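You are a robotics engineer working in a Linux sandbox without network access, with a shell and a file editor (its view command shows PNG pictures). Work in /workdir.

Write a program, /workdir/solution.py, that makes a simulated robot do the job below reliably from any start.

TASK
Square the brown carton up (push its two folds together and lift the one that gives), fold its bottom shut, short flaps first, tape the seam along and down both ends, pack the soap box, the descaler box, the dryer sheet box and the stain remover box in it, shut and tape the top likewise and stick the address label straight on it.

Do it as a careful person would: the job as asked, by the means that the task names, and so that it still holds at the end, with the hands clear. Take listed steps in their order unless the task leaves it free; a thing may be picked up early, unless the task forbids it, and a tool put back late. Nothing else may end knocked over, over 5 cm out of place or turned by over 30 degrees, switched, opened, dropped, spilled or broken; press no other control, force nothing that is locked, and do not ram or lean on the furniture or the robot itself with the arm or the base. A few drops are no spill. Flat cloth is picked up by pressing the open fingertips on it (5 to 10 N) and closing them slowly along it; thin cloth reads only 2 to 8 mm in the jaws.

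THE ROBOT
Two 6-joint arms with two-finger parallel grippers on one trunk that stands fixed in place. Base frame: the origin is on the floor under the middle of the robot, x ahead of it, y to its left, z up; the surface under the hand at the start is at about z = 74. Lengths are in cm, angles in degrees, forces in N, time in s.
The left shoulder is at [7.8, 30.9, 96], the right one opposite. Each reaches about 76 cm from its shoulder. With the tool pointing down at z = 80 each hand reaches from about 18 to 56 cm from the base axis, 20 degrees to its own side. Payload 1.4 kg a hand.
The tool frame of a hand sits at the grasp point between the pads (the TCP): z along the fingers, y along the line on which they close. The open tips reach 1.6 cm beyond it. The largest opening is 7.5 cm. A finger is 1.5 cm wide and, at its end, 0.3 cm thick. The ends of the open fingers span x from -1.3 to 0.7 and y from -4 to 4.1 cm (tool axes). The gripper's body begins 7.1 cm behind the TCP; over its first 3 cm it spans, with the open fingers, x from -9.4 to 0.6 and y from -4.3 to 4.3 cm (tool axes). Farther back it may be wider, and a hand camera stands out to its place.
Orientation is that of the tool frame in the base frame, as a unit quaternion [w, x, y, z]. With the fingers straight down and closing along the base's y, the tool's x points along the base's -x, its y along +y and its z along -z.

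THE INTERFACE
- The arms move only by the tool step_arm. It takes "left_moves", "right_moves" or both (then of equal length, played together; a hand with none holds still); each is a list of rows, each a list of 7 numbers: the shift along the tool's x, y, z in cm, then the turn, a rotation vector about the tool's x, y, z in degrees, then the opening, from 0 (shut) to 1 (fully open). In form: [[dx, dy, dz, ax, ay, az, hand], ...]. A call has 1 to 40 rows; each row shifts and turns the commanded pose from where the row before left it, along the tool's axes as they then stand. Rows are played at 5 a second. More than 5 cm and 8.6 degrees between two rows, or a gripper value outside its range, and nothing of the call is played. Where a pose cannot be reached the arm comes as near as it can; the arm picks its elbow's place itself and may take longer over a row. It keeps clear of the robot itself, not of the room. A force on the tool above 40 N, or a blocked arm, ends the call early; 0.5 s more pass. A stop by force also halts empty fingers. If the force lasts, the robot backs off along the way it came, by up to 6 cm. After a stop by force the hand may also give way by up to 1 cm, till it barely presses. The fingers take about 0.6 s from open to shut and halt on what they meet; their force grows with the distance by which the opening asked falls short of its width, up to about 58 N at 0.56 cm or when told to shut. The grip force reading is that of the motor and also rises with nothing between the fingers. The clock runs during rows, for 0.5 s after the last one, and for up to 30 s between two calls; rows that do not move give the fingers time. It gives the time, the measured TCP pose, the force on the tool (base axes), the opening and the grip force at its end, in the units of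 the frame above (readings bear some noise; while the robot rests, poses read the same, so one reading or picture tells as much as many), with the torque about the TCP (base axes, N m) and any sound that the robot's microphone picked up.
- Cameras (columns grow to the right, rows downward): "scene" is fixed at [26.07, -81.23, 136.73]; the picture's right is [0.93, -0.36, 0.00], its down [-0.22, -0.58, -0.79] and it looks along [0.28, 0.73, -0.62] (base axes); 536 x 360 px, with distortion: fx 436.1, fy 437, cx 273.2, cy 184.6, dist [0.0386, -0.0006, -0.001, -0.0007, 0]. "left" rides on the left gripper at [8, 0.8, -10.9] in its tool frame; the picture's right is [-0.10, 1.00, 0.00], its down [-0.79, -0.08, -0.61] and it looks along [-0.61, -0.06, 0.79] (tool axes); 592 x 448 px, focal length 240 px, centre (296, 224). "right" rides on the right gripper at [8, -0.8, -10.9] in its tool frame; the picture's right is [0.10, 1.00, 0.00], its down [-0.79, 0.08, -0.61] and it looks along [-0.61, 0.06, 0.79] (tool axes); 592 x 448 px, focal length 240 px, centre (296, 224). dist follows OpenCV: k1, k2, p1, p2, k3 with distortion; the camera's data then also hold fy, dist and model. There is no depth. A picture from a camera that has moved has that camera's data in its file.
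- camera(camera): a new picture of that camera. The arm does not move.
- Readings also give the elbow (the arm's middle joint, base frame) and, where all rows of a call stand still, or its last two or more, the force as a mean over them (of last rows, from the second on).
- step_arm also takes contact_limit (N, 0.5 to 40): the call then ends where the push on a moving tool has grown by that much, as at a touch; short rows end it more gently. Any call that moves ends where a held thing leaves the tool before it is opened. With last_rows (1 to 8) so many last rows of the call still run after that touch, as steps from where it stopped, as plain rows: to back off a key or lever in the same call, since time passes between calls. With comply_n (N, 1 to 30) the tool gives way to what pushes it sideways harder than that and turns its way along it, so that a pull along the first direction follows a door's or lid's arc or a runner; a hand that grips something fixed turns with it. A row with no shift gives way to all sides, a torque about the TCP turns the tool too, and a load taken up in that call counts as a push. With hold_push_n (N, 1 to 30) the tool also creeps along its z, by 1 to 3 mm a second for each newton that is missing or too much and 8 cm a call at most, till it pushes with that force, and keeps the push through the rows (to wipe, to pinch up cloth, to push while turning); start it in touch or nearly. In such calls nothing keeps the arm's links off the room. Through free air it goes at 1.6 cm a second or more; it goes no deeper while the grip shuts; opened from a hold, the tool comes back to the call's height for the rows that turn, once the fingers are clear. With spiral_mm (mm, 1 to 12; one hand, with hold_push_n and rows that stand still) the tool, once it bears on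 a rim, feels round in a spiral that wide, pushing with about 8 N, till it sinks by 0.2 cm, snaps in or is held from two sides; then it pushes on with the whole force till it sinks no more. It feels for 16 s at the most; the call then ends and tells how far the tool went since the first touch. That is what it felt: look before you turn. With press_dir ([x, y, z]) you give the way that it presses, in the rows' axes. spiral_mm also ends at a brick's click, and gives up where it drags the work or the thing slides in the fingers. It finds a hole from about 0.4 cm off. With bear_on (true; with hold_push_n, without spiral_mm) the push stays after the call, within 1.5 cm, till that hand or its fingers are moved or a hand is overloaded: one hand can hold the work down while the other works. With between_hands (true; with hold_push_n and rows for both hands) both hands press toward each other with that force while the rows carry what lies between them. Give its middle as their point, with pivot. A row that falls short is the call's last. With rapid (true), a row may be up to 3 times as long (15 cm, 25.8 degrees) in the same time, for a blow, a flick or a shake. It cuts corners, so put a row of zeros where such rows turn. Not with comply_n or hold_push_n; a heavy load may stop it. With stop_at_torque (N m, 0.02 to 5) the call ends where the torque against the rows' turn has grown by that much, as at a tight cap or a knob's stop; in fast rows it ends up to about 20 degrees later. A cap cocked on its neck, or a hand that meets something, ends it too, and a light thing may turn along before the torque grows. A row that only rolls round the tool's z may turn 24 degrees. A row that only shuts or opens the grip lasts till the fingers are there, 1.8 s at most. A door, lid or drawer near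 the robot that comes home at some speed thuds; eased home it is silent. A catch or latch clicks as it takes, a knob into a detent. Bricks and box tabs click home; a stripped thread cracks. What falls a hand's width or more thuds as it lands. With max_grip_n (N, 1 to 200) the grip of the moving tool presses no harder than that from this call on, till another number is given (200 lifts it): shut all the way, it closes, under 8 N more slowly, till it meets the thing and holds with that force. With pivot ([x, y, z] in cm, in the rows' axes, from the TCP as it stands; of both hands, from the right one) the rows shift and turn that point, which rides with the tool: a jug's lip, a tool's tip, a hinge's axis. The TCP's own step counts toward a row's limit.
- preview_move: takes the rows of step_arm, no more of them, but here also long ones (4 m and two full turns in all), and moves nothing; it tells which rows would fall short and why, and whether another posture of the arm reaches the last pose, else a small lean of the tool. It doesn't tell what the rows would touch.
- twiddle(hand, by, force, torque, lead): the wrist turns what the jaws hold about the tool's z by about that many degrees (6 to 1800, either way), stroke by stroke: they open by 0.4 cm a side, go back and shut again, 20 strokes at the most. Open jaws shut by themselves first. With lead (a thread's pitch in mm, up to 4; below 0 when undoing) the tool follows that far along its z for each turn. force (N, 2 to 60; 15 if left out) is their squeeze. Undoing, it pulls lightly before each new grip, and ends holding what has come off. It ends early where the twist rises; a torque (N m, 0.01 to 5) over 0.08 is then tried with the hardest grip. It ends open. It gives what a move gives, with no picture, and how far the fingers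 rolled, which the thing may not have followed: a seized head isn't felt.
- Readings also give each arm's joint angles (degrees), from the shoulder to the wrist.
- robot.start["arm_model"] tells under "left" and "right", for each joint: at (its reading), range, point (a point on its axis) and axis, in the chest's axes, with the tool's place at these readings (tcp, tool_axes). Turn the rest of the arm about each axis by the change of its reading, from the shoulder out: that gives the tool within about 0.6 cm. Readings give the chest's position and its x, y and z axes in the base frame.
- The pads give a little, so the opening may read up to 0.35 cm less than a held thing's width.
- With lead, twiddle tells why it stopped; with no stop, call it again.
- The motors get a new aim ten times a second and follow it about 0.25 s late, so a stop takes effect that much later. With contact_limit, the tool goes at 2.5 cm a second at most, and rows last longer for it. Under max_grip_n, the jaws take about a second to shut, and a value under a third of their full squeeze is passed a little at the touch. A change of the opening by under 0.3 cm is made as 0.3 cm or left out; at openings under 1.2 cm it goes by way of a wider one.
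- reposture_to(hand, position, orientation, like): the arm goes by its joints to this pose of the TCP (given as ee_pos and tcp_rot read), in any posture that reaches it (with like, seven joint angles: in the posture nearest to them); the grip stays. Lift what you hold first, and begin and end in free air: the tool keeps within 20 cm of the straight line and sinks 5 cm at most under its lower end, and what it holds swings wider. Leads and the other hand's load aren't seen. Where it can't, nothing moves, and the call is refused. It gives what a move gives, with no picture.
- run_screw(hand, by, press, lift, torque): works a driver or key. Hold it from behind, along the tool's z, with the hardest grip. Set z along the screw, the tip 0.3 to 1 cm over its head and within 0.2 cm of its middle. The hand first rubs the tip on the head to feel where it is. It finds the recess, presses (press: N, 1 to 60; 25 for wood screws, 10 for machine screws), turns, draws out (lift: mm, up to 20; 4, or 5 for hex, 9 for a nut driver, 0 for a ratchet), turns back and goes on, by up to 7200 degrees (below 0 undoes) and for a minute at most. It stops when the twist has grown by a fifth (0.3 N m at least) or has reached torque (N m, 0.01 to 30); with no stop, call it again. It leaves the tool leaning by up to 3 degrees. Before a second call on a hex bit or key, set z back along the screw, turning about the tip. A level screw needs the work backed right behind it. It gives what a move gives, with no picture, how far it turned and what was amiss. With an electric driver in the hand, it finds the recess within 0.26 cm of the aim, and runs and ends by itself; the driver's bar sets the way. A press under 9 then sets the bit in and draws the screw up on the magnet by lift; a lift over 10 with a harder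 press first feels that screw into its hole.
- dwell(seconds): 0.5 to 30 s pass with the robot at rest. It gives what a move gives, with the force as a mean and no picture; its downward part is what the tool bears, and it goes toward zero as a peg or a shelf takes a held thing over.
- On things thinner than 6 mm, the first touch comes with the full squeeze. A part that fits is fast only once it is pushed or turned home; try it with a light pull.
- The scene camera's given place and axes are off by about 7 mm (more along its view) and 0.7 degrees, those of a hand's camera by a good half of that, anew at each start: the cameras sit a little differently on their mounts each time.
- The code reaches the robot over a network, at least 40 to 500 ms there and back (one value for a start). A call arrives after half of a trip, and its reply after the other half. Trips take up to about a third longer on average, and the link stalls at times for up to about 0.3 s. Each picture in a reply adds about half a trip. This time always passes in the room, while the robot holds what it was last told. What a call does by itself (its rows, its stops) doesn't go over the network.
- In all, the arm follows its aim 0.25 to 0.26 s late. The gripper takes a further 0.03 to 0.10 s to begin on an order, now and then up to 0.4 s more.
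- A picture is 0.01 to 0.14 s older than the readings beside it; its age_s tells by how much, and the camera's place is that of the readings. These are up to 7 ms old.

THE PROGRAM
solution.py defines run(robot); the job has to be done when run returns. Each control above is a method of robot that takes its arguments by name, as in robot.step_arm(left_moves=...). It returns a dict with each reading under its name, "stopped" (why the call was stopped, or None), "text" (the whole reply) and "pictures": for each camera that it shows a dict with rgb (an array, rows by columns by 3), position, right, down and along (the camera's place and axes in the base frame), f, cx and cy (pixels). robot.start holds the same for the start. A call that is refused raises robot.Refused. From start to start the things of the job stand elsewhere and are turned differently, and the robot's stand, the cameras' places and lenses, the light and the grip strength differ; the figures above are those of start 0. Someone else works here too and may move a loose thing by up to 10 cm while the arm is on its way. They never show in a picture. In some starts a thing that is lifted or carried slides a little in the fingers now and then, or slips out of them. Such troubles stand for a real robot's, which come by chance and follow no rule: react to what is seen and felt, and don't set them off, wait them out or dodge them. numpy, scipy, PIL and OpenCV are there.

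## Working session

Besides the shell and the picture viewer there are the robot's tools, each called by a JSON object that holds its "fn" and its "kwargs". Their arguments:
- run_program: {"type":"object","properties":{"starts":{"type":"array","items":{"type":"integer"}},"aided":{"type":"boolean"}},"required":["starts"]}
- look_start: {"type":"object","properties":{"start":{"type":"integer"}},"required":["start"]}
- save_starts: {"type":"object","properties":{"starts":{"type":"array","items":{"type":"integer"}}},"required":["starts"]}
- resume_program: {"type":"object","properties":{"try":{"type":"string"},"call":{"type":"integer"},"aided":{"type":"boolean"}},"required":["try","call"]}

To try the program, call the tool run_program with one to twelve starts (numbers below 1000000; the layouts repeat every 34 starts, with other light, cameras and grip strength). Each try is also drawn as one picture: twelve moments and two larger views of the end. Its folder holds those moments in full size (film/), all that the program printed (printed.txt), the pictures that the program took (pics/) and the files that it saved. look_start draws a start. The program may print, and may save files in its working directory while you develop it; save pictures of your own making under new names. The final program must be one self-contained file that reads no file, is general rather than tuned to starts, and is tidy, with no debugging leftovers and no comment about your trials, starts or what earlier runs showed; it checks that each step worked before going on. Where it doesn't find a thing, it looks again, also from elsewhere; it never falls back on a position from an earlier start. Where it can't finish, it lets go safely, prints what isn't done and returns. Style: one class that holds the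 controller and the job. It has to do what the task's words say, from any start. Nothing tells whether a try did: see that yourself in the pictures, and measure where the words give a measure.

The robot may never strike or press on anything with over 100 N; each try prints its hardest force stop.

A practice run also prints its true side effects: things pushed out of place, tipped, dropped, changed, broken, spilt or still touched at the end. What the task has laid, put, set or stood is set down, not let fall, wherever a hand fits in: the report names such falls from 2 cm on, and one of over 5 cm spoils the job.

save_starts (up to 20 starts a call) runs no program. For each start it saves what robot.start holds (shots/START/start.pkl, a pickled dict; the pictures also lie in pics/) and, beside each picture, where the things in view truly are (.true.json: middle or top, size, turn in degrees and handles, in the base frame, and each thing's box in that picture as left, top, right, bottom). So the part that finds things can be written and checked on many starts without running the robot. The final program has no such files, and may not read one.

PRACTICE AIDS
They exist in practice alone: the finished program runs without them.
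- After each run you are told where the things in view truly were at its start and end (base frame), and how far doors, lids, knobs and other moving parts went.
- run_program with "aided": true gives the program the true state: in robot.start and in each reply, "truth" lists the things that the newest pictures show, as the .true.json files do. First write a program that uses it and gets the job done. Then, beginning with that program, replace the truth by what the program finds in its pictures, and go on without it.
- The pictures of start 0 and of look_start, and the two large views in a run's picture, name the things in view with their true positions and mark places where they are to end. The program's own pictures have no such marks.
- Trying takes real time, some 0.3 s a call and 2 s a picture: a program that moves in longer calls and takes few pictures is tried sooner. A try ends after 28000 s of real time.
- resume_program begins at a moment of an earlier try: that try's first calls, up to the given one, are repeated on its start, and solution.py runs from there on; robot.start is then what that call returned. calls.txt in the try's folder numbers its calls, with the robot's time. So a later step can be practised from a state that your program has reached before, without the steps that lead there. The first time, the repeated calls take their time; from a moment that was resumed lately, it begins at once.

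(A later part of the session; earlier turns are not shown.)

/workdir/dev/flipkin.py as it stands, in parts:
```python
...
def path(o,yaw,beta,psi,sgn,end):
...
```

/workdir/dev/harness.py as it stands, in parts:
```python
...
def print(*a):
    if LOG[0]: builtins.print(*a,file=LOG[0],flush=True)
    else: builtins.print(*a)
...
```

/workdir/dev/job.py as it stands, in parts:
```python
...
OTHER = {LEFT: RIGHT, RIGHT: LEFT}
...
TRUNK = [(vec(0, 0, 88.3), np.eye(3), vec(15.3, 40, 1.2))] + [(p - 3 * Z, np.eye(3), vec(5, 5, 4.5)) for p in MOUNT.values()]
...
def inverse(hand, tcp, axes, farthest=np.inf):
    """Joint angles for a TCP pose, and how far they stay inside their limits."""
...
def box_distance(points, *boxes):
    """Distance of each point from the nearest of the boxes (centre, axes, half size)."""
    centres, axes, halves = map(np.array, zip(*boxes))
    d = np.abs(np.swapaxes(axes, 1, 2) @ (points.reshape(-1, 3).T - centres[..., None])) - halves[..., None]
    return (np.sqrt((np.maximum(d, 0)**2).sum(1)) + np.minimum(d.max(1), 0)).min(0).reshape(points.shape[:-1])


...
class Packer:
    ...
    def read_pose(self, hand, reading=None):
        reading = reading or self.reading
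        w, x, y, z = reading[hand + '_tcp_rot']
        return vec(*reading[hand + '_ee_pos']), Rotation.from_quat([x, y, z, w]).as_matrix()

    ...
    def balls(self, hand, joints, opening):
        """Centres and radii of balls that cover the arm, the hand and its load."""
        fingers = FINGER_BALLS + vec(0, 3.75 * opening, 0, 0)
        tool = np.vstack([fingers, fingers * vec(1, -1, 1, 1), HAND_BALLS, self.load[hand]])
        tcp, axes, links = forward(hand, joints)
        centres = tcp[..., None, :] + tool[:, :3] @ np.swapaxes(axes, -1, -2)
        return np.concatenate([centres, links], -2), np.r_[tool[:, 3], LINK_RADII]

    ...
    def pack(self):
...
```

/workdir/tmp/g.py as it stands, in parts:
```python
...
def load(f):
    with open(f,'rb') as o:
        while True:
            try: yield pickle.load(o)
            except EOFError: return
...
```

```bash
cd /workdir; cp tmp/sol_106.py solution.py; cut -c1-170 runs/110_start2005/log.txt | head -60
```

```text
#299 travel:643/go_and_look:720/look_at_carton:857/see_carton:863 L[ 32.5  -0.7 101.1] e0.2 F2 g7.50 C[ 40.4 -21.2  79.2] y90 uz-0 w90 sk-1  
#300 travel:643/go_and_look:720/look_at_carton:857/see_carton:863 R[ 26.5 -31.  101. ] e0.2 F2 g7.50 C[ 40.4 -21.2  79.2] y90 uz-0 w90 sk-1  
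   saw carton: moved [0.5 0.3 0. ] err [-0.5 -0.1  0.2] yaw -0.3 skew -0.5 flaps [-2.1  1.6] q0.82
#304 travel:643/look_round:729/find:762/find_box:783 R[ 29.9 -44.8 102.8] e0.3 F3 g7.50 C[ 40.4 -21.2  79.2] y90 uz-0 w90 sk-1  
#305 travel:643/look_round:729/find:762/find_box:783 L[ 29.9   3.  103. ] e0.2 F1 g7.50 C[ 40.4 -21.2  79.2] y90 uz-0 w90 sk-1  
#309 travel:643/look_round:729/find:762/find_box:783 L[ 32.4  23.7 103. ] e0.3 F2 g7.50 C[ 40.4 -21.2  79.2] y90 uz-0 w90 sk-1  
#310 travel:643/look_round:729/find:762/find_box:783 R[ 32.3 -17.9 102.9] e0.2 F2 g7.50 C[ 40.4 -21.2  79.2] y90 uz-0 w90 sk-1  
#314 travel:643/look_round:729/find:762/find_box:783 R[ 33.1 -38.1 102.9] e0.2 F1 g7.50 C[ 40.4 -21.2  79.2] y90 uz-0 w90 sk-1  
#315 travel:643/look_round:729/find:762/find_box:783 L[ 32.9  10.  103. ] e0.1 F4 g7.50 C[ 40.4 -21.2  79.2] y90 uz-0 w90 sk-1  
#319 travel:643/look_round:729/find:762/find_box:783 L[ 35.4  30.9 102.8] e0.2 F2 g7.50 C[ 40.4 -21.2  79.2] y90 uz-0 w90 sk-1  
#320 travel:643/look_round:729/find:762/find_box:783 R[ 35.4 -11.1 103. ] e0.2 F1 g7.50 C[ 40.4 -21.2  79.2] y90 uz0 w90 sk-1  
#324 travel:643/look_round:729/find:762/find_box:783 R[ 26.1 -33.   99.9] e0.2 F2 g7.50 C[ 40.4 -21.2  79.2] y90 uz-0 w90 sk-1  
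#325 travel:643/look_round:729/find:762/find_box:783 L[ 25.9  19.1 100. ] e0.2 F4 g7.50 C[ 40.4 -21.2  79.2] y90 uz-0 w90 sk-1  
found [24.2 21.2 75.8] [-0.2  0.1 -0.1] 0.8181818181818182
CKPT pack call 328
== pack
#329 travel:643/park:2124/fetch:2040/pack:2118 R[ 21.9 -54.7  99. ] e0.3 F1 g7.50 C[ 40.4 -21.2  79.2] y90 uz-0 w90 sk-1  
#330 travel:643/take_box:1940/move_box:1969/fetch:2042/pack:2118 L[24.3 21.5 85.6] e0.2 F2 g7.50 C[ 40.4 -21.2  79.2] y90 uz0 w90 sk-1  
   saw dryer sheet box moved [-0.1  0.2 -0.4] err [-0.3  0.2 -0.5] q0.86
#333 travel:643/take_box:1942/move_box:1969/fetch:2042/pack:2118 L[24.3 21.7 82.8] e0.2 F1 g7.50 C[ 40.4 -21.2  79.2] y90 uz-0 w90 sk-1  
#334 reach:546/take_box:1943/move_box:1969/fetch:2042/pack:2118 L[24.3 21.8 78.9] e0.2 F1 g7.50 C[ 40.4 -21.2  79.2] y90 uz-0 w90 sk-1  
#335 reach:546/take_box:1943/move_box:1969/fetch:2042/pack:2118 L[24.3 21.7 75.7] e0.1 F1 g7.50 C[ 40.4 -21.2  79.2] y90 uz-0 w90 sk-1  
#336 grip:556/take_box:1944/move_box:1969/fetch:2042/pack:2118 L[24.2 21.7 75.6] e0.1 F1 g5.03 C[ 40.4 -21.2  79.2] y90 uz-0 w90 sk-1  
#337 take_box:1945/move_box:1969/fetch:2042/pack:2118 L[24.1 21.8 82.3] e0.3 F1 g5.03 C[ 40.4 -21.2  79.2] y90 uz-0 w90 sk-1  
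#338 travel:643/set_down:1985/move_box:1981/fetch:2042/pack:2118 L[29.3 -0.3 83. ] e0.2 F3 g5.03 C[ 40.4 -21.2  79.2] y90 uz-0 w90 sk-1  
#339 reach:546/set_down:1986/move_box:1981/fetch:2042/pack:2118 L[29.3 -0.4 76.1] e0.3 F1 g5.03 C[ 40.4 -21.2  79.2] y90 uz-0 w90 sk-1  
#340 let_go:1965/set_down:1987/move_box:1981/fetch:2042/pack:2118 L[29.2 -0.3 76. ] e0.2 F1 g7.24 C[ 40.4 -21.2  79.2] y90 uz-0 w90 sk-1  
#341 set_down:1988/move_box:1981/fetch:2042/pack:2118 L[29.3 -0.1 84.4] e0.5 F0 g7.24 C[ 40.4 -21.2  79.2] y90 uz-0 w90 sk-1  
   moved drye l [24.2 21.2] -> [29.  0.] 119 c0.0
#342 travel:643/park:2124/fetch:2040/pack:2114 L[25.3 48.  97.9] e0.4 F2 g7.24 C[ 40.4 -21.2  79.2] y90 uz-0 w90 sk-1  
#343 travel:643/take_box:1940/put_in:2065/fetch:2042/pack:2114 R[27.5  1.1 85.7] e0.5 F2 g7.50 C[ 40.4 -21.2  79.2] y90 uz-0 w90 sk-1  
   saw dryer sheet box moved [ 0.  -0.1  0.2] err [ 0.   0.4 -0.8] q0.33
#346 travel:643/take_box:1942/put_in:2065/fetch:2042/pack:2114 R[27.4  1.1 82.8] e0.5 F3 g7.50 C[ 40.4 -21.2  79.2] y90 uz-0 w90 sk-1  
#347 reach:546/take_box:1943/put_in:2065/fetch:2042/pack:2114 R[27.5  1.1 78.9] e0.4 F3 g7.50 C[ 40.4 -21.2  79.2] y90 uz-0 w90 sk-1  
#348 reach:546/take_box:1943/put_in:2065/fetch:2042/pack:2114 R[27.3  1.2 75.9] e0.4 F1 g7.50 C[ 40.4 -21.2  79.2] y90 uz-0 w90 sk-1  
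#349 grip:556/take_box:1944/put_in:2065/fetch:2042/pack:2114 R[27.3  1.  75.6] e0.3 F1 g5.05 C[ 40.4 -21.2  79.2] y90 uz-0 w90 sk-1  
#350 take_box:1945/put_in:2065/fetch:2042/pack:2114 R[27.3  0.8 82.1] e0.6 F1 g5.05 C[ 40.4 -21.2  79.2] y90 uz-0 w90 sk-1  
#351 travel:643/put_in:2080/fetch:2042/pack:2114 R[ 39.6 -26.7  94. ] e0.2 F2 g5.05 C[ 40.4 -21.2  79.2] y90 uz-0 w90 sk-1  
#352 put_in:2081/fetch:2042/pack:2114 R[ 37.7 -28.6  81.7] e0.5 F2 g5.03 C[ 40.4 -21.2  79.2] y90 uz0 w90 sk-1  
#353 put_in:2084/fetch:2042/pack:2114 R[ 37.6 -28.5  76.5] e1.0 F2 g5.03 C[ 40.3 -21.3  79.2] y90 uz0 w90 sk-1  
       down -1 1 lean 2 error [-0.2  0.4 -0. ]
#354 let_go:1965/put_in:2089/fetch:2042/pack:2114 R[ 37.8 -28.6  76.5] e1.1 F2 g6.14 C[ 40.  -21.3  79.2] y90 uz0 w90 sk-1  
#355 put_in:2093/fetch:2042/pack:2114 R[ 39.6 -27.1  93.9] e0.4 F1 g6.14 C[ 39.8 -21.3  79.2] y90 uz-0 w90 sk-1  
#356 travel:643/put_in:2094/fetch:2042/pack:2114 R[ 39.7 -27.1  94. ] e0.4 F1 g7.50 C[ 39.8 -21.3  79.2] y90 uz-0 w90 sk-1  
#358 travel:643/go_and_look:720/look_at_carton:857/see_carton:863 L[ 32.8  -0.4 101.1] e0.2 F2 g7.24 C[ 39.8 -21.3  79.2] y90 uz-0 w90 sk-1  
#359 travel:643/go_and_look:720/look_at_carton:857/see_carton:863 R[ 29.8 -33.6 101. ] e0.3 F2 g7.50 C[ 39.7 -21.3  79.2] y90 uz-0 w90 sk-1  
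   saw carton: moved [-0.6 -0.1  0. ] err [-0.4 -0.1  0.2] yaw -0.6 skew -0.5 flaps [-1.1  1.5] q0.85
       inside dryer sheet box [ 1.  0.  8. 39.]
CKPT end call 362
```

```bash
cd /workdir; cat > solution.py <<'Q'
def run(robot):
    print(robot.start['text'][:1500])
Q
ls runs/106_start2005/pics/*.png | sed 's/.*\///' | awk -F_ '$1>520 && $1<600' | tr '\n' ' '
```

```text
524_right.png 527_scene.png 528_left.png 529_right.png 532_left.png 533_scene.png 567_left.png 568_right.png 569_scene.png 572_left.png 573_right.png 574_scene.png 577_left.png 578_right.png 579_scene.png 582_left.png 583_right.png 584_scene.png 587_left.png 588_right.png 589_scene.png 592_left.png 593_right.png 594_scene.png 598_left.png 599_right.png 
```

{"fn": "resume_program", "kwargs": {"try": "106_start2005", "call": 504, "aided": true}}

```text
start 2005: the program ran to its end; ended at 854 s after 0 calls; force stops 1, the hardest at 51 N; side effects: none; picture: runs/111_start2005/film.png
truly, at the start (base frame, cm): brown carton middle [38.1, -14.6, 74.2], turned -102.0 degrees; soap box middle [42.1, 15.2, 75.6], turned 97.0 degrees; brown carton inside top [33.8, -13.7, 81.8], turned -102.0 degrees; descaler box middle [32.3, 5.1, 76.1], turned -165.0 degrees; dryer sheet box middle [29.9, 23.3, 75.8], turned 62.0 degrees; stain remover box middle [45.6, 2.4, 75.8], turned -145.0 degrees; address label middle [55.0, 18.1, 81.5], turned -87.0 degrees; pump housing middle [32.5, 46.0, 77.2], turned -90.0 degrees; brown carton left bottom flap middle [30.5, -9.9, 74.8], turned to 0.0 degrees (shut 90.0, open 0.0); brown carton front bottom flap middle [29.5, -12.8, 74.2], turned to 0.0 degrees (shut 90.0, open 0.0); brown carton left wall middle [38.8, -11.6, 74.8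], turned to 2.0 degrees (shut 90.0, open 0.0); pump gasket middle [39.9, 66.0, 81.3], turned -90.0 degrees; brown carton back bottom flap middle [26.4, -27.4, 75.1], turned to 0.0 degrees (shut 90.0, open 0.0); scrap tray middle [44.4, 47.0, 75.2], turned -90.0 degrees; brown carton right bottom flap middle [26.2, -30.5, 74.4], turned to -0.0 degrees (shut 90.0, open 0.0); brown carton back wall middle [35.1, -29.3, 75.1], turned to 178.0 degrees (shut 90.0, open 0.0)
truly, at the end (base frame, cm): brown carton middle [48.1, -21.3, 79.2], turned -90.0 degrees; soap box middle [38.0, -16.8, 76.3], turned -91.0 degrees; descaler box middle [44.5, -17.5, 76.8], turned 75.0 degrees; dryer sheet box middle [24.4, 21.1, 75.8], turned 63.0 degrees; stain remover box middle [43.8, -26.9, 76.5], turned -81.0 degrees; address label middle [55.0, 18.1, 81.5], turned -87.0 degrees; pump housing middle [32.5, 46.0, 77.2], turned -90.0 degrees; brown carton right top flap middle [40.4, -31.8, 87.7], turned to 1.2 degrees (shut 90.0, open 0.0); red tape gun middle [44.8, -51.1, 76.9], turned -118.0 degrees; label feeder middle [57.6, 18.3, 77.7], turned -87.0 degrees; scrap tray middle [44.4, 47.0, 75.2], turned -90.0 degrees; brown carton left wall middle [40.4, -10.5, 79.2], turned to 91.0 degrees (shut 90.0, open 0.0); brown carton left top flap middle [40.4, -10.5, 87.7], turned to -0.7 degrees (shut 90.0, open 0.0); brown carton right wall middle [40.4, -31.9, 79.2], turned to 91.0 degrees (shut 90.0, open 0.0); brown carton back top flap middle [32.7, -21.1, 88.1], turned to 0.1 degrees (shut 90.0, open 0.0); brown carton back wall middle [32.7, -21.1, 79.2], turned to 89.0 degrees (shut 90.0, open 0.0)
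truly, parts that move: brown carton left bottom flap turns from 90 (shut) to 0 (open) degrees: 0 at the start, -0.1 to 130.9 on the way, 89.8 at the end; brown carton front bottom flap turns from 90 (shut) to 0 (open) degrees: 0 at the start, -1.4 to 90.3 on the way, 90.2 at the end; brown carton left wall turns from 90 (shut) to 0 (open) degrees: 2 at the start, 2 to 135 on the way, 91 at the end; brown carton back bottom flap turns from 90 (shut) to 0 (open) degrees: 0 at the start, -3.2 to 90.3 on the way, 90.2 at the end; brown carton right bottom flap turns from 90 (shut) to 0 (open) degrees: -0 at the start, -0 to 116 on the way, 89.9 at the end; brown carton back wall turns from 90 (shut) to 0 (open) degrees: 178 at the start, 45 to 178 on the way, 89 at the end; brown carton right wall turns from 90 (shut) to 0 (open) degrees: 2 at the start, 2 to 135 on the way, 91 at the end; brown carton right top flap turns from 90 (shut) to 0 (open) degrees: -0 at the start, -0 to 4.1 on the way, 1.2 at the end
t: 853.5
left_ee_pos: [23.4, 19.59, 81.07]
left_tcp_rot: [0.055, 0.844, 0.525, -0.092]
left_force: [-0.3, 0.5, 0.2]
left_moment: [0.02, 0.0, 0.01]
left_finger_gap: 7.5
left_gripper_force: 0.0
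left_joint angles: [33.0, -1.3, 0.0, 146.6, 33.5, 77.8, -83.1]
left_elbow: [7.19, 29.2, 122.42]
left hand out of reach, approached as far as the arm can: row 1 (row 1: the arm would meet the robot's body; short by 0.8 cm and 0.0 degrees)
right_ee_pos: [21.17, -54.58, 100.68]
right_tcp_rot: [0.103, 0.431, 0.892, -0.087]
right_force: [0.6, 0.3, 0.1]
right_moment: [0.02, 0.0, 0.03]
right_finger_gap: 7.5
right_gripper_force: 0.0
right_joint angles: [-56.0, -0.7, 0.0, 98.5, 66.9, 92.7, -4.8]
right_elbow: [6.9, -31.41, 122.4]
left joints allow a turn about the tool's z of: [0.0, -210.0]
chest position: [-0.0, -0.0, 96.0]
chest axes: [[1.0, 0.0, 0.0], [0.0, 1.0, 0.0], [0.0, 0.0, 1.0]]
stops so far: 1, the hardest at 51 N
```

```bash
cd /workdir; cp tmp/sol_106.py solution.py; export OMP_NUM_THREADS=1 OPENBLAS_NUM_THREADS=1; python - <<'E'
import sys,pickle; sys.path.insert(0,'/workdir/dev')
from job import *
np.set_printoptions(precision=1,suppress=True,linewidth=200)
st=pickle.load(open('runs/107_start2005/start.pkl','rb')); p=Packer(SimpleNamespace(start=st))
d=pickle.load(open('runs/107_start2005/pack.pkl','rb')); print(d['errors'].mean[:12])
tcp,R=p.read_pose('left',{'left_ee_pos':[23.4,19.59,81.07],'left_tcp_rot':[0.055,0.844,0.525,-0.092]})
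q=inverse('left',tcp,R); print(q)
for off in (0,d['errors'].mean[:6]):
    c,r=p.balls('left',q[0]+off,1); g=box_distance(c,*TRUNK)-r; print(g); print(c[g.argmin()])
E
grep -h "robot's body" runs/*/log.txt | wc -l; grep -l "robot's body" runs/*/log.txt; grep -h -c "reposture" runs/09[2-9]*/log.txt runs/10*/log.txt | tr '\n' ' '; for s in runs/106_*; do grep -c reposture $s/calls.txt; done | tr '\n' ' '
```

```text
[-0.7  0.   0.2 -0.4 -2.8 -0.2 -1.5 -0.3  0.8 -0.3 -3.6  1.8]
(array([-33. ,  -1.3, 146.7,  33.4,  12.2,  83.1]), np.float64(28.315893394149896))
[12.2 11.   9.7  6.9  4.4  1.6  7.3  3.4  5.2  1.4  5.3  7.7  8.4  9.7 10.6 10.2 11.9 11.7 13.5 17.1 22.  20.4 13.   5.1]
[19.2 16.  90.7]
[12.5 11.2  9.9  7.2  4.7  1.9  7.4  3.5  5.2  1.4  5.2  7.6  8.5  9.9 10.8 10.1 11.8 11.6 13.5 17.1 22.  20.4 13.   5.1]
[19.3 16.1 90.4]
25
runs/079_start1/log.txt
runs/079_start7/log.txt
runs/082_start15/log.txt
1 3 0 2 2 2 2 0 0 0 2 12 0 2 0 2 0 0 0 0 2 0 0 0 0 4 0 2 2 0 0 0 2 0 0 0 2 0 0 0 2 0 0 0 0 0 0 0 0 0 0 0 4 15 2 28 2 2 2 0 
```

```bash
cd /workdir; for s in 2004 2007 2008 2010; do echo $s $(grep reposture runs/106_start$s/calls.txt | awk '{printf "%s:%s ",$1,$2}') total $(tail -1 runs/106_start$s/calls.txt); done; ls runs/106_start2007/film
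```

```text
2004 301:641.5 302:642.5 394:839.8 395:840.7 total 613 1279.4 s step_arm
2007 45:79.2 47:80.9 49:82.7 51:84.6 53:86.4 55:88.2 57:90.1 59:91.9 61:93.8 63:95.6 65:97.4 67:99.2 69:101.0 71:102.8 73:104.6 75:106.4 77:108.2 79:110.0 81:111.8 83:113.6 85:115.4 87:117.2 89:119.0 91:120.8 94:124.3 96:126.1 98:127.9 100:129.7 total 669 1281.8 s step_arm
2008 170:320.4 171:321.3 total 637 1243.7 s step_arm
2010 21:39.2 22:40.3 total 681 1462.7 s step_arm
00_0s.png
01_84s.png
02_169s.png
03_360s.png
04_551s.png
05_689s.png
06_796s.png
07_972s.png
08_1067s.png
09_1174s.png
10_1230s.png
11_1282s.png
```

View /workdir/runs/106_start2007/film.png

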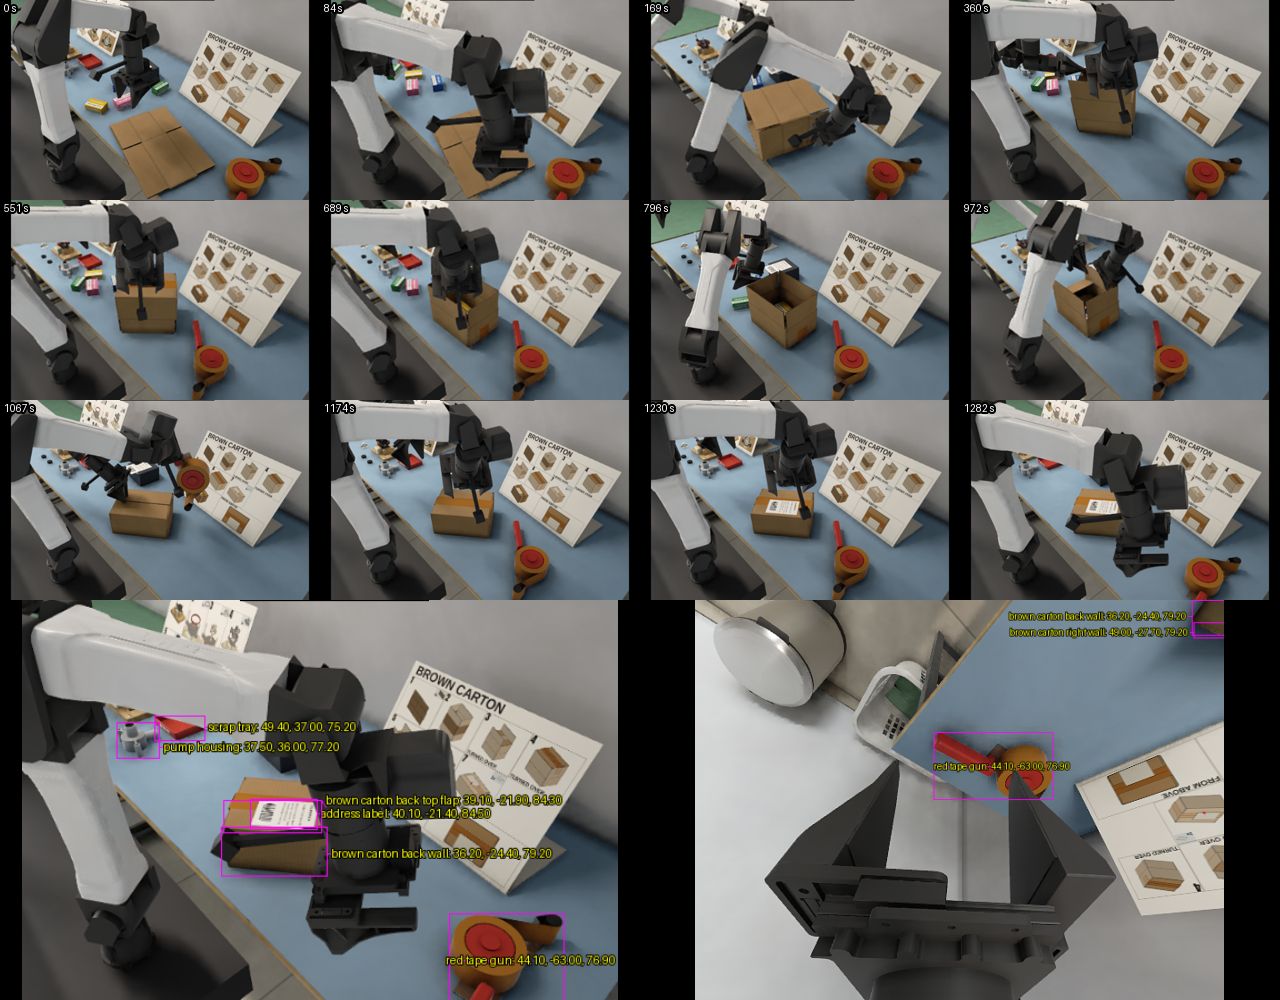

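```bash
cd /workdir; sed -n 48,247p src/e_job.py; grep -h "robot's body" runs/079_start1/log.txt runs/079_start7/log.txt runs/082_start15/log.txt | cut -c1-90 | awk '{print $2,$3,$4,$5}' | sed -n '1p;5p;10p;15p;20p;25p'; grep -h "out of reach" runs/09[2-9]*/log.txt runs/10*/log.txt | cut -c1-60,150-400 | head
```

```text
    # ------------------------------------------------------------------ squaring up

    def square_up(self):
        for failed, (spread, squeeze) in enumerate(((1.45, 27), (1.45, 27), (1.0, 20), (1.9, 27), (0.6, 24), (1.45, 18), (2.3, 24))):
            for slid in range(3):
                if self.plan_squaring()[0] < 5 + 5 * slid - 2 * failed or not self.slide_flat_carton():
                    break
                self.clear_space()
            if self.open_tube(spread, squeeze):
                return
            self.find_flat_carton()
            self.clear_space()
        raise RuntimeError('the folds did not give')

    def plan_squaring(self):
        """How awkward the folds are to reach; where along the left one to push and with what axes; the right hand's axes."""
        frame, fold = self.fold_frame()
        options = [(0.1 * abs(x) + 0.15 * abs(tilt - 29) + 0.05 * abs(ahead), (x, rot(X, -tilt) @ down(0, ahead)))
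                   for x in (0, -1.5, 1.5, -3, 3) for tilt in (29, 25, 34) for ahead in (0, 10, -10)]
        left = self.rate(LEFT, options, lambda o: [(fold + frame @ vec(o[0], y, 0.3), frame @ o[1], 0) for y in (0, 1.5)], ('carton', 'table', 'arm'))
        x = left[1][0] / 2 if left[1] else 0
        options = [(0.1 * ahead + 0.3 * (25 - tilt), rot(X, tilt) @ down(0, ahead)) for tilt in (25, 20, 15) for ahead in (0, 8, 16, 24, 32)]
        right = self.rate(RIGHT, options, lambda tool: [(fold + frame @ vec(x, y, z), frame @ tool, 0.2) for y, z in ((-38, 6), (-37, 1), (-24, 16))],
                          ('carton', 'table', 'arm'), 0.5)
        if right[1] is None:
            return np.inf, None, None
        p = fold + frame @ vec(x, -36, 1)
        softness = norm(pushing(RIGHT, p, frame @ right[1], frame[:, 1])[0] - p)  # a soft posture cannot push hard
        return left[0] + right[0] + 100 * max(0, softness - 0.63), left[1], right[1]

    def slide_flat_carton(self):
        """Drag the flat carton to where its folds are easier to reach. False if there is no such place."""
        start = vec(*self.centre[:2], heading(self.axes[:, 0]))
        others = [box for name, box in self.obstacles.items() if name != 'carton']
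        sheet = vec(*product(np.linspace(-18, 18, 13), np.linspace(-12.4, 12.4, 9), [1]))

        def cost(goal):
            if min(box_distance(placed(start + (goal - start) * t, sheet), *others).min() - t for t in (0.3, 0.6, 1)) < 0:
                return np.inf
            self.take_carton_pose(*goal, FLAT_SKEW)
            return self.plan_squaring()[0] + 0.25 * norm((goal - start) * vec(1, 1, 0.2)) + max(0, self.table_edge + 14 - goal[0])

        goals = [start + step for step in product((0, -3, -6, -9), (0, -3, 3, -6, 6), vec(0, 0.5, 1) * (FOLD_YAW - start[2]))]
        goal = min(goals, key=cost)
        self.take_carton_pose(*start, FLAT_SKEW)
        if goal is goals[0]:
            return False
        self.drag_carton(goal, [(0.3 * (15 - u) + 0.2 * v, vec(u, v, 1)) for u in (15, 12, 9) for v in (0, 3, 8)])
        self.find_flat_carton(self.look_at_carton())
        return True

    def drag_carton(self, goal, spots):
        """Drag the carton to a place and heading under both hands' fingertips, set on the best of the (cost, (u, v, height)) spots."""
        start, grips = vec(*self.centre[:2], heading(self.axes[:, 0])), {}
        for hand, side in ((LEFT, 1), (RIGHT, -1)):
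            options = [(cost + 0.04 * tilt, (spot * vec(side, 1, 1), down(heading(self.centre - MOUNT[hand]), tilt)))
                       for cost, spot in spots for tilt in (10, 25, 40, 50)]
            grips[hand] = self.choose(hand, options, lambda o: [(placed(pose, o[0]) + rise * Z, o[1], 0) for pose in (start, goal) for rise in (0, 5)],
                                      ('carton', 'table', 'arm'))
            self.travel(hand, placed(start, grips[hand][0]) + 5 * Z, grips[hand][1], 0)

        def pressed(hand, t, force):
            point, axes = grips[hand]
            pull = placed(goal, point) - placed(start, point)
            return pushing(hand, placed(start + (goal - start) * t, point), axes, force * (0.4 * (t > 0) * pull / max(norm(pull), 2) - Z))

        self.move(**{hand: [pressed(hand, t, force) for t, force in ((0, 0), (0, 7), (0.1, 7), (0.5, 7), (1, 7))] for hand in OTHER}, step=0.8, wait=2)
        self.move(**{hand: [(self.tip(hand) + rise * Z, grips[hand][1]) for rise in (0, 6)] for hand in OTHER}, step=1.5)
        self.take_carton_pose(*goal, self.skew)

    def open_tube(self, spread, squeeze):
        """Push the folds together, lift the right one and bend the creases past square."""
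        frame, left_fold = self.fold_frame()
        cost, left_grip, right_tool = self.plan_squaring()
        if cost > 45:
            raise RuntimeError('the folds are out of reach')
        x, left_tool = left_grip

        def place(x, y, z):
            return left_fold + frame @ vec(x, y, z)

        corner = TIP + (spread / 2 + 0.3) * Y
        seam = (spread + 0.6) * right_tool[2, 1]

        def left(y, force):
            return pushing(LEFT, place(x, y, 0.2), frame @ left_tool, frame @ force)

        def right(y, z, force):
            p, axes = pushing(RIGHT, place(x / 2, y, z), frame @ right_tool, frame @ force, point=corner)
            return p + axes @ (TIP - corner), axes

        self.travel(RIGHT, place(x / 2, -37.7, 6), frame @ right_tool, spread / 7.5, corner)
        self.travel(LEFT, place(x, 1.5, 6), frame @ left_tool, 0)
        planned = left_fold
        if not self.glance(LEFT, RIGHT):
            return False
        self.set_carton(skew=FLAT_SKEW)
        frame, left_fold = self.fold_frame()
        if norm(left_fold - planned) > 3:
            return False
        self.move([left(1.5, Z), left(1.5, -6 * Z)], [right(-37.7, seam + 1, ZERO), right(-37.7, seam, -6 * Z)], step=1, wait=1)
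        self.feel_table(LEFT)
        self.feel_table(RIGHT)
        floor = self.tip(LEFT)[2]
        self.move([left(0, -3 * Y - 7 * Z), left(0, -10 * Y - 7 * Z)],
                  [right(-35.8, seam, 2 * Y - 4 * Z), right(-35.4, seam, 10 * Y - 3 * Z)], step=0.6, wait=2)
        start, contact = frame.T @ (self.tip(LEFT) - left_fold), frame.T @ (self.tip(RIGHT, corner) - left_fold)

        def arc(angle, force, radius=15):
            p = contact + vec(0, 15 - radius * cos(angle), radius * sin(angle) - 15 * sin(2))
            return p[1], p[2], force * (start - p) * vec(0, 1, 1) / norm(start - p)

        def lift(*steps):
            """Go through these angles with these forces. The distance of the tips then, 0 after a stop."""
            moved = self.move([left(start[1], -0.85 * force * Y - 7 * Z) for _, force in steps], [right(*arc(*s)) for s in steps], step=1, wait=2)
            self.trace(f'span {norm(self.tip(RIGHT, corner) - self.tip(LEFT)):.1f}')
            return moved * norm(self.tip(RIGHT, corner) - self.tip(LEFT))

        # Tips that ride up or come too close have slipped; tips that stay apart lift a carton that is still flat.
        self.trace(f'span {norm(contact - start):.1f} rise {self.tip(LEFT)[2] - floor:.2f}')
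        touching = self.tip(LEFT)[2] < floor + 0.6 and norm(contact - start) > 33.3
        pressed = touching and lift((2, squeeze)) > 32 and lift((6, squeeze), (12, squeeze))
        lifted = pressed > 31.5 and lift((20, 0.8 * squeeze), (32, 0.55 * squeeze))
        if not 30.5 < lifted < pressed + 0.15:
            if lifted > 30.5:
                lift((15, 12), (2, 8))
            self.leave_folds()
            return False
        steps = [(45, 8), (60, 4), (75, 2), (90, 1), (105, 1), (118, 1)]
        self.move([left(start[1], -force * Y - 3 * Z) for _, force in steps], [right(*arc(a, f, 14.5)) for a, f in steps], step=1.2, wait=1)
        aside = self.choose(LEFT, [(0.1 * back, place(x - back, 14, 12)) for back in (0, 4, 8, 12, 16)],
                            lambda p: [(p, frame @ left_tool, 0)], ('carton', 'arm'))
        self.move(left=[(place(x, 5, 6), frame @ left_tool), (aside, None)])
        self.move(right=[right(*arc(a, 0, 14)[:2], -3 * Z) for a in (126, 134, 140)], step=1, wait=10)
        self.move(right=[right(*arc(a, 0, radius)) for a, radius in ((130, 14.5), (118, 14.8), (106, 15.2), (94, 16), (78, 17.5), (55, 19))], step=1.5)
        self.set_carton(place(0, -11, HALF_SHORT), skew=6)
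        with suppress(RuntimeError):
            self.see_carton(skews=(0, -12, 12, 24))
            return True
        return False

    def fold_frame(self):
        """Axes of the flat carton, y towards its left fold, and the middle of that fold."""
        frame = rot(Z, heading(self.axes[:, 0]) - 90)
        return frame, vec(*self.centre[:2], TABLE) + sum(CREASES) * frame[:, 1]

    def leave_folds(self):
        outward = self.axes[:, 0]
        self.move(*[[(self.tip(hand) + side * outward + rise * Z, self.pose(hand)[1]) for rise in (0, 8)]
                    for hand, side in ((LEFT, 1), (RIGHT, -1))], step=1.5)

    def bring_to_work_spot(self):
        """Slide the lying tube, held low between the fingertips, to the free part of the table."""
        yaw, foot = heading(self.axes[:, 0]), HALF_SHORT * sin(self.skew)
        start, goal = vec(*self.centre[:2], TABLE + 1.6) + self.axes[:, 0] * foot, vec(*self.lying_spot, TABLE + 1.6)
        if norm(goal - start) > 2.5 or abs(yaw - FOLD_YAW) > 5:
            self.carry([(start + (goal - start) * t, yaw + (FOLD_YAW - yaw) * t, 0, 5) for t in (0, 0.33, 0.67, 1)], self.skew)
            self.set_carton(vec(goal[0], goal[1] - foot, self.centre[2]), rot(Z, FOLD_YAW) @ rot(X, -90))
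            self.see_carton(skews=(0, -12, 12))

    def stand_up(self):
        for attempt in range(4):
            self.bring_to_work_spot()
            self.lift_by_flap()
            self.see_how_it_lies()
            if self.axes[2, 2] > 0.5:
                return
        raise RuntimeError('the carton did not stand up')

    def lift_by_flap(self):
        """Lift the lying tube by its upper bottom flap and stand it on its other end."""
        frame = rot(Z, heading(self.axes[:, 0]) - 90)
        reach = HALF_HIGH + FLAP
        pivot = vec(*self.centre[:2], TABLE) + frame @ vec(reach, -1, 0)
        edge = vec(-2 * reach, 0, 2 * HALF_SHORT * cos(self.skew) - 0.2)

        def tool(pitch):
            return frame @ rot(Y, pitch - 90) @ down(90, 33)

        def scoop(pitch):
            opening = 1 - pitch / 50
            return (pivot + frame @ (rot(Y, pitch) @ edge + rot(Y, 45) @ vec(3.7, 0, 3.75 * opening)), tool(45), opening)

        first = scoop(0)[0] - 1.2 * Z
        self.travel(RIGHT, first + vec(-8, -1.5, 3.5), tool(45), 1)
        self.reach(RIGHT, (first + vec(-5.5, -1, 2.5),), (first,))
        self.move(right=[scoop(pitch) for pitch in range(5, 46, 5)], step=2, wait=1)
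        self.grip(RIGHT, 0)
        held, caught = scoop(45)[0], self.pinches(RIGHT)
        self.set_carton(vec(self.folding_spot[0], -13, TABLE + reach), rot(Z, FOLD_YAW))
        end = self.at(CREASES[1] * sin(self.skew) - 1, -7.5, 4)
        way = [(held + vec(-3, 0, 2), tool(53)), (end + vec(-2, 0, 3.5), tool(75)), (end + 1.2 * Z, self.axes @ rot(X, -4) @ down(0, 33))]
        if caught and self.move(right=way, step=1.5, turn=4, wait=1):
            self.move(right=(end, None), step=1, wait=1)
            self.leave_far_flap()
        else:
            self.grip(RIGHT, 0.6)
            self.move(right=(self.tip(RIGHT) + vec(-7, 0, 7), None), step=2)

    # ------------------------------------------------------------------ folding
roll:1484/tape_seam:1536/tape:1506 R[ 20.2 10.5
roll:1484/tape_seam:1536/tape:1506 R[ 20.3 10.5
roll:1484/tape_seam:1539/tape:1506 R[20. 10.9 97.5]
roll:1484/tape_seam:1539/tape:1506 R[20. 10.9 97.5]
move_box:1699/fetch:1753/clear_space:1746 L[33.2 10.3 76.6]
roll:1529/tape_seam:1592/tape:1554 R[ 20.2 0.7
#296 let_go:1875/put_in:1993/fetch:1952/pack:2017 R[ 40.9 -1h, approached as far as the arm can': "row 1 (row 1: the arm can't take that pose from this posture; short by 0.0 cm and 4.0 degrees)"}
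#237 grip:531/release_gun:1580/lay_gun_down:1585/put_gun_dowt hand out of reach, approached as far as the arm can': "row 1 (row 1: the arm can't take that pose from this posture; short by 0.0 cm and 3.0 degrees)"}
       TROUBLE the tape gun is out of reach
       TROUBLE the tape gun is out of reach
       TROUBLE the tape gun is out of reach
       TROUBLE the tape gun is out of reach
       TROUBLE the tape gun is out of reach
#581 tape_seam:1719/tape:1679 L[ 38.7 -15.5  85.5] e11.2 F1  as the arm can': 'row 6 (row 6: the arm would meet the other arm; short by 0.6 cm and 1.0 degrees)'}
       TROUBLE the tape gun is out of reach
       TROUBLE the tape gun is out of reach
```

```bash
cd /workdir; cat > solution.py <<'Q'
def run(robot):
    print('\n'.join(l for l in robot.start['text'].split('\n') if 'reach' in l or 'pos' in l or 'rot' in l or 'angles' in l or 'stop' in l))
Q
```

```text
(no output)
```

{"fn": "resume_program", "kwargs": {"try": "106_start2007", "call": 46, "aided": true}}

```text
start 2007: the program ran to its end; ended at 80 s after 0 calls; force stops 0; side effects: parcel stain is still touched; picture: runs/112_start2007/film.png
truly, at the start (base frame, cm): soap box middle [32.0, 0.8, 75.6], turned -64.0 degrees; brown carton inside top [35.5, -23.7, 81.8], turned -104.0 degrees; descaler box middle [47.8, 8.6, 76.1], turned -116.0 degrees; dryer sheet box middle [42.7, -4.9, 75.8], turned 171.0 degrees; stain remover box middle [60.8, -8.0, 75.8], turned 2.0 degrees; address label middle [59.2, 6.3, 81.5], turned -98.0 degrees; pump housing middle [37.5, 36.0, 77.2], turned -90.0 degrees; brown carton left bottom flap middle [32.3, -19.8, 74.8], turned to 0.0 degrees (shut 90.0, open 0.0); brown carton front bottom flap middle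 [31.2, -22.6, 74.2], turned to 0.0 degrees (shut 90.0, open 0.0); brown carton left wall middle [40.5, -21.9, 74.8], turned to 2.0 degrees (shut 90.0, open 0.0); brown carton back bottom flap middle [27.4, -37.1, 75.1], turned to 0.0 degrees (shut 90.0, open 0.0); brown carton back wall middle [36.0, -39.3, 75.1], turned to 178.0 degrees (shut 90.0, open 0.0); pump gasket middle [44.9, 56.0, 81.3], turned -90.0 degrees; brown carton right bottom flap middle [27.1, -40.1, 74.4], turned to -0.0 degrees (shut 90.0, open 0.0); brown carton left top flap middle [48.8, -24.0, 74.8], turned to 0.0 degrees (shut 90.0, open 0.0); brown carton right wall middle [35.3, -42.3, 74.4], turned to 2.0 degrees (shut 90.0, open 0.0)
truly, at the end (base frame, cm): soap box middle [43.7, 22.7, 75.6], turned -29.0 degrees; descaler box middle [47.8, 8.6, 76.1], turned -116.0 degrees; dryer sheet box middle [37.9, 14.0, 75.8], turned -119.0 degrees; stain remover box middle [33.7, 20.7, 83.2], turned 33.0 degrees; address label middle [59.2, 6.3, 81.5], turned -98.0 degrees; pump housing middle [37.5, 36.0, 77.2], turned -90.0 degrees; scrap tray middle [49.4, 37.0, 75.2], turned -90.0 degrees; brown carton right bottom flap middle [27.1, -40.1, 74.4], turned to -0.0 degrees (shut 90.0, open 0.0); brown carton back bottom flap middle [27.4, -37.1, 75.1], turned to 0.0 degrees (shut 90.0, open 0.0); brown carton right wall middle [35.3, -42.3, 74.4], turned to 2.0 degrees (shut 90.0, open 0.0); brown carton back wall middle [36.0, -39.3, 75.1], turned to 178.0 degrees (shut 90.0, open 0.0); red tape gun middle [44.0, -63.1, 76.9], turned 8.0 degrees; brown carton right top flap middle [43.5, -44.4, 74.4], turned to -0.0 degrees (shut 90.0, open 0.0); label feeder middle [61.8, 5.9, 77.7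], turned -98.0 degrees; brown carton back top flap middle [44.6, -41.5, 75.1], turned to 0.0 degrees (shut 90.0, open 0.0); brown carton left bottom flap middle [32.3, -19.8, 74.8], turned to 0.0 degrees (shut 90.0, open 0.0)
truly, parts that move: brown carton left bottom flap turns from 90 (shut) to 0 (open) degrees: 0 at the start, 0 to 0 on the way, 0 at the end; brown carton front bottom flap turns from 90 (shut) to 0 (open) degrees: 0 at the start, 0 to 0 on the way, 0 at the end; brown carton left wall turns from 90 (shut) to 0 (open) degrees: 2 at the start, 2 to 2 on the way, 2 at the end; brown carton back bottom flap turns from 90 (shut) to 0 (open) degrees: 0 at the start, 0 to 0 on the way, 0 at the end; brown carton back wall turns from 90 (shut) to 0 (open) degrees: 178 at the start, 178 to 178 on the way, 178 at the end; brown carton right bottom flap turns from 90 (shut) to 0 (open) degrees: -0 at the start, -0 to -0 on the way, -0 at the end; brown carton left top flap turns from 90 (shut) to 0 (open) degrees: 0 at the start, 0 to 0 on the way, 0 at the end; brown carton right wall turns from 90 (shut) to 0 (open) degrees: 2 at the start, 2 to 2 on the way, 2 at the end
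left_ee_pos: [31.05, 19.39, 83.9]
left_tcp_rot: [0.446, -0.241, 0.852, 0.129]
left_joint angles: [46.8, 3.0, 0.0, 147.3, 14.0, 143.8, 70.4]
left hand out of reach, approached as far as the arm can: row 1 (row 1: the arm would meet the robot's body; short by 0.6 cm and 0.0 degrees)
right_ee_pos: [22.4, -55.1, 100.31]
right_tcp_rot: [0.143, 0.446, 0.882, -0.058]
right_joint angles: [-57.8, -0.5, 0.0, 99.4, 63.5, 87.3, -3.7]
chest position: [-0.0, 0.01, 96.01]
```

```bash
cd /workdir; cp tmp/sol_106.py solution.py; sed -n 30,47p runs/106_start2007/calls.txt | tr '\n' ';'
```

```text
30 50.8 s step_arm;31 52.4 s step_arm;32 55.5 s step_arm;33 57.4 s step_arm;34 59.0 s step_arm;35 60.8 s step_arm;36 65.8 s step_arm;37 66.0 s camera;38 66.3 s camera;39 67.7 s step_arm;40 69.2 s step_arm;41 70.7 s step_arm;42 73.2 s step_arm;43 74.9 s step_arm;44 78.3 s step_arm;45 79.2 s reposture_to;46 80.0 s step_arm;47 80.9 s reposture_to;
```

```bash
cd /workdir; export OMP_NUM_THREADS=1 OPENBLAS_NUM_THREADS=1; python - <<'E'
import sys,pickle,glob; sys.path.insert(0,'/workdir/dev')
from job import *
np.set_printoptions(precision=1,suppress=True,linewidth=200)
st=pickle.load(open('runs/107_start2005/start.pkl','rb')); p=Packer(SimpleNamespace(start=st))
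def show(hand,r):
    tcp,R=p.read_pose(hand,r); q=inverse(hand,tcp,R)
    c,rr=p.balls(hand,q[0],1); g=box_distance(c,*TRUNK)-rr; return q[0],round(g.min(),1),g.argmin(),c[g.argmin()],g
print(*show('left',{'left_ee_pos':[31.05, 19.39, 83.9],'left_tcp_rot':[0.446, -0.241, 0.852, 0.129]}))
# all logged poses: smallest model clearance that was played without complaint, and those with
ok=[];bad=[]
for f in sorted(glob.glob('runs/*/log.pkl')):
    if int(f.split('/')[1][:3])<79: continue
    o=open(f,'rb')
    while True:
        try: n,cmd,err,r=pickle.load(o)
        except Exception: break
        for h in OTHER:
            if min(r[h+'_ee_pos'][0],99)>40: continue
            s=show(h,r)
            if f"{h} hand out of reach" in r['text'] and "robot's body" in r['text']: bad.append((s[1],s[2],s[3],f.split('/')[1],n,h))
            elif s[1]<3.5: ok.append((s[1],s[2],s[3],f.split('/')[1],n,h))
for b in bad[::3]: print('BAD',*b)
for b in sorted(ok,key=lambda b:b[0])[:25]: print('ok',*b)
print(len(ok))
E
```

```text
[-46.7   2.9 147.4  13.9 -53.7 -70.2] 2.6 14 [18.7 11.8 83.5] [13.7 11.5  9.1 17.8 16.  14.   7.1  9.4 10.4 12.6  7.   5.8  5.6  3.9  2.6  8.4 10.  11.1 12.9 16.6 21.5 20.4 13.   5. ]
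BAD 4.8 23 [  5.6 -25.6 106.3] 079_start1 612 right
BAD 4.8 23 [  5.6 -25.5 106.3] 079_start1 617 right
BAD 3.1 2 [12.9 12.9 94.9] 079_start1 638 right
BAD 3.2 2 [12.5 13.2 95. ] 079_start1 643 right
BAD 3.2 2 [12.5 13.2 95. ] 079_start1 646 right
BAD 3.2 2 [12.5 13.2 95. ] 079_start1 649 right
BAD 3.2 2 [12.5 13.2 95. ] 079_start1 652 right
BAD 2.3 11 [21.4  9.9 91. ] 079_start7 49 left
BAD 4.9 23 [  6.  -29.9 106.4] 082_start15 306 right
ok -2.2 14 [14.7 -7.1 89.7] 086_start34 789 right
ok -0.9 14 [ 14.4 -11.7  91. ] 102_start428 604 right
ok -0.9 14 [ 14.7 -11.6  91. ] 102_start428 605 right
ok -0.8 14 [16.2 -9.4 90.9] 092_start364 575 right
ok -0.7 23 [ -0.3 -34.2 100.6] 082_start20 396 right
ok -0.7 14 [16.3 -9.8 90.9] 086_start21 654 right
ok -0.7 14 [16.2 -9.4 90.9] 092_start364 574 right
ok -0.6 14 [ 16.1 -10.1  91. ] 079_start7 552 right
ok -0.6 14 [16.  -9.  91.2] 079_start8 536 right
ok -0.6 14 [16.3 -9.8 91. ] 082_start17 555 right
ok -0.6 14 [15.4 -8.5 91.3] 092_start364 576 right
ok -0.5 14 [17.2 -8.6 89.9] 102_start415 554 right
ok -0.5 14 [ 13.7 -11.2  91.4] 102_start428 606 right
ok -0.5 14 [ 16.4 -10.2  91. ] 102_start439 542 right
ok -0.4 14 [16.8 -9.1 90.8] 081_start13 646 right
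ok -0.4 23 [ -0.9 -33.  100.6] 082_start20 429 right
ok -0.4 14 [ 16.9 -10.7  90.6] 086_start21 652 right
ok -0.4 14 [ 17.1 -11.1  90.5] 102_start439 541 right
ok -0.3 14 [ 17.1 -10.6  90.5] 086_start21 653 right
ok -0.3 14 [16.6 -9.5 91.2] 092_start341 536 right
ok -0.2 14 [ 16.2 -10.1  91.5] 082_start20 567 right
ok -0.2 14 [16.9 -9.6 91. ] 102_start424 528 right
ok -0.2 14 [ 16.8 -10.5  91. ] 102_start428 672 right
ok -0.2 14 [ 16.8 -10.4  91.1] 102_start428 673 right
ok -0.2 14 [15.9 -9.7 91.6] 102_start428 674 right
5517
```

```bash
cd /workdir; export OMP_NUM_THREADS=1 OPENBLAS_NUM_THREADS=1; cat > tmp/tr.py <<'E'
import sys,pickle,glob; sys.path.insert(0,'/workdir/dev')
from job import *
np.set_printoptions(precision=1,suppress=True,linewidth=200)
st=pickle.load(open('runs/107_start2005/start.pkl','rb')); p=Packer(SimpleNamespace(start=st))
def balls(hand,r):
    tcp,R=p.read_pose(hand,r); return p.balls(hand,inverse(hand,tcp,R)[0],1)
ok=[];bad=[('left',balls('left',{'left_ee_pos':[31.05, 19.39, 83.9],'left_tcp_rot':[0.446, -0.241, 0.852, 0.129]})),('left',balls('left',{'left_ee_pos':[23.4,19.59,81.07],'left_tcp_rot':[0.055,0.844,0.525,-0.092]}))]
for f in sorted(glob.glob('runs/*/log.pkl')):
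    if int(f.split('/')[1][:3])<79: continue
    o=open(f,'rb')
    while True:
        try: n,cmd,err,r=pickle.load(o)
        except Exception: break
        for h in OTHER:
            if r[h+'_ee_pos'][0]>42: continue
            b=balls(h,r)
            if f"{h} hand out of reach" in r['text'] and "robot's body" in r['text']: bad.append((h,b))
            else: ok.append((h,b[0]))
pickle.dump((ok,bad),open('tmp/tr.pkl','wb'))
C=np.array([c for h,c in ok]); rad=bad[0][1][1]
im=np.full((640,1000,3),255,np.uint8)
for k in range(19):
    for c in C[:,k]:
        if c[0]-rad[k]<20 and abs(c[1])<45:
            col=(255,0,0) if k>=12 and k<15 else (0,160,0)
            cv2.circle(im,(int(500-c[1]*11),int(300-(c[0]-rad[k])*14)),2,col if 80<c[2]<98 else (200,200,200),-1)
            if c[0]-rad[k]<17: cv2.circle(im,(int(500-c[1]*11),int(630-(c[2]-75)*8)),2,col,-1)
for h,(c,r) in bad:
    k=(c[:19,0]-r[:19]).argmin(); print(h,k,c[k],c[k,0]-r[k])
    cv2.circle(im,(int(500-c[k,1]*11),int(300-(c[k,0]-r[k])*14)),4,(0,0,255),-1); cv2.circle(im,(int(500-c[k,1]*11),int(630-(c[k,2]-75)*8)),4,(0,0,255),-1)
cv2.line(im,(0,int(300-15.3*14)),(1000,int(300-15.3*14)),(0,0,0),1); cv2.line(im,(500,0),(500,640),(0,0,0),1); cv2.line(im,(0,int(630-13.3*8)),(1000,int(630-13.3*8)),(0,0,0),1)
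cv2.imwrite('tmp/m.png',im)
E
python tmp/tr.py | uniq
```

```text
left 18 [ 17.8  17.5 110.2] 14.507164308083272
left 18 [ 19.7  21.1 111.4] 16.351159910446345
right 11 [  2.7   7.  107.4] -1.2838070657558465
right 11 [  2.7   7.1 107.4] -1.2838070657558482
right 11 [  2.6   7.2 106.8] -1.4282208974459039
right 11 [  2.6   7.3 106.6] -1.3922294309702927
right 11 [  2.    9.2 102.4] -1.9589304740144584
right 11 [  2.    9.2 102.4] -1.9689304740144706
right 11 [  1.7   9.4 102.5] -2.3060343343176157
right 11 [  1.7   9.4 102.5] -2.3060343343176193
right 11 [  1.7   9.4 102.5] -2.3160343343176137
left 17 [18.6 13.7 96.7] 14.564950000022712
left 17 [18.5 13.6 96.7] 14.54489672761039
left 17 [18.5 13.6 96.7] 14.543458176783787
right 11 [  1.8  -3.3 108.7] -2.165105894962924
```

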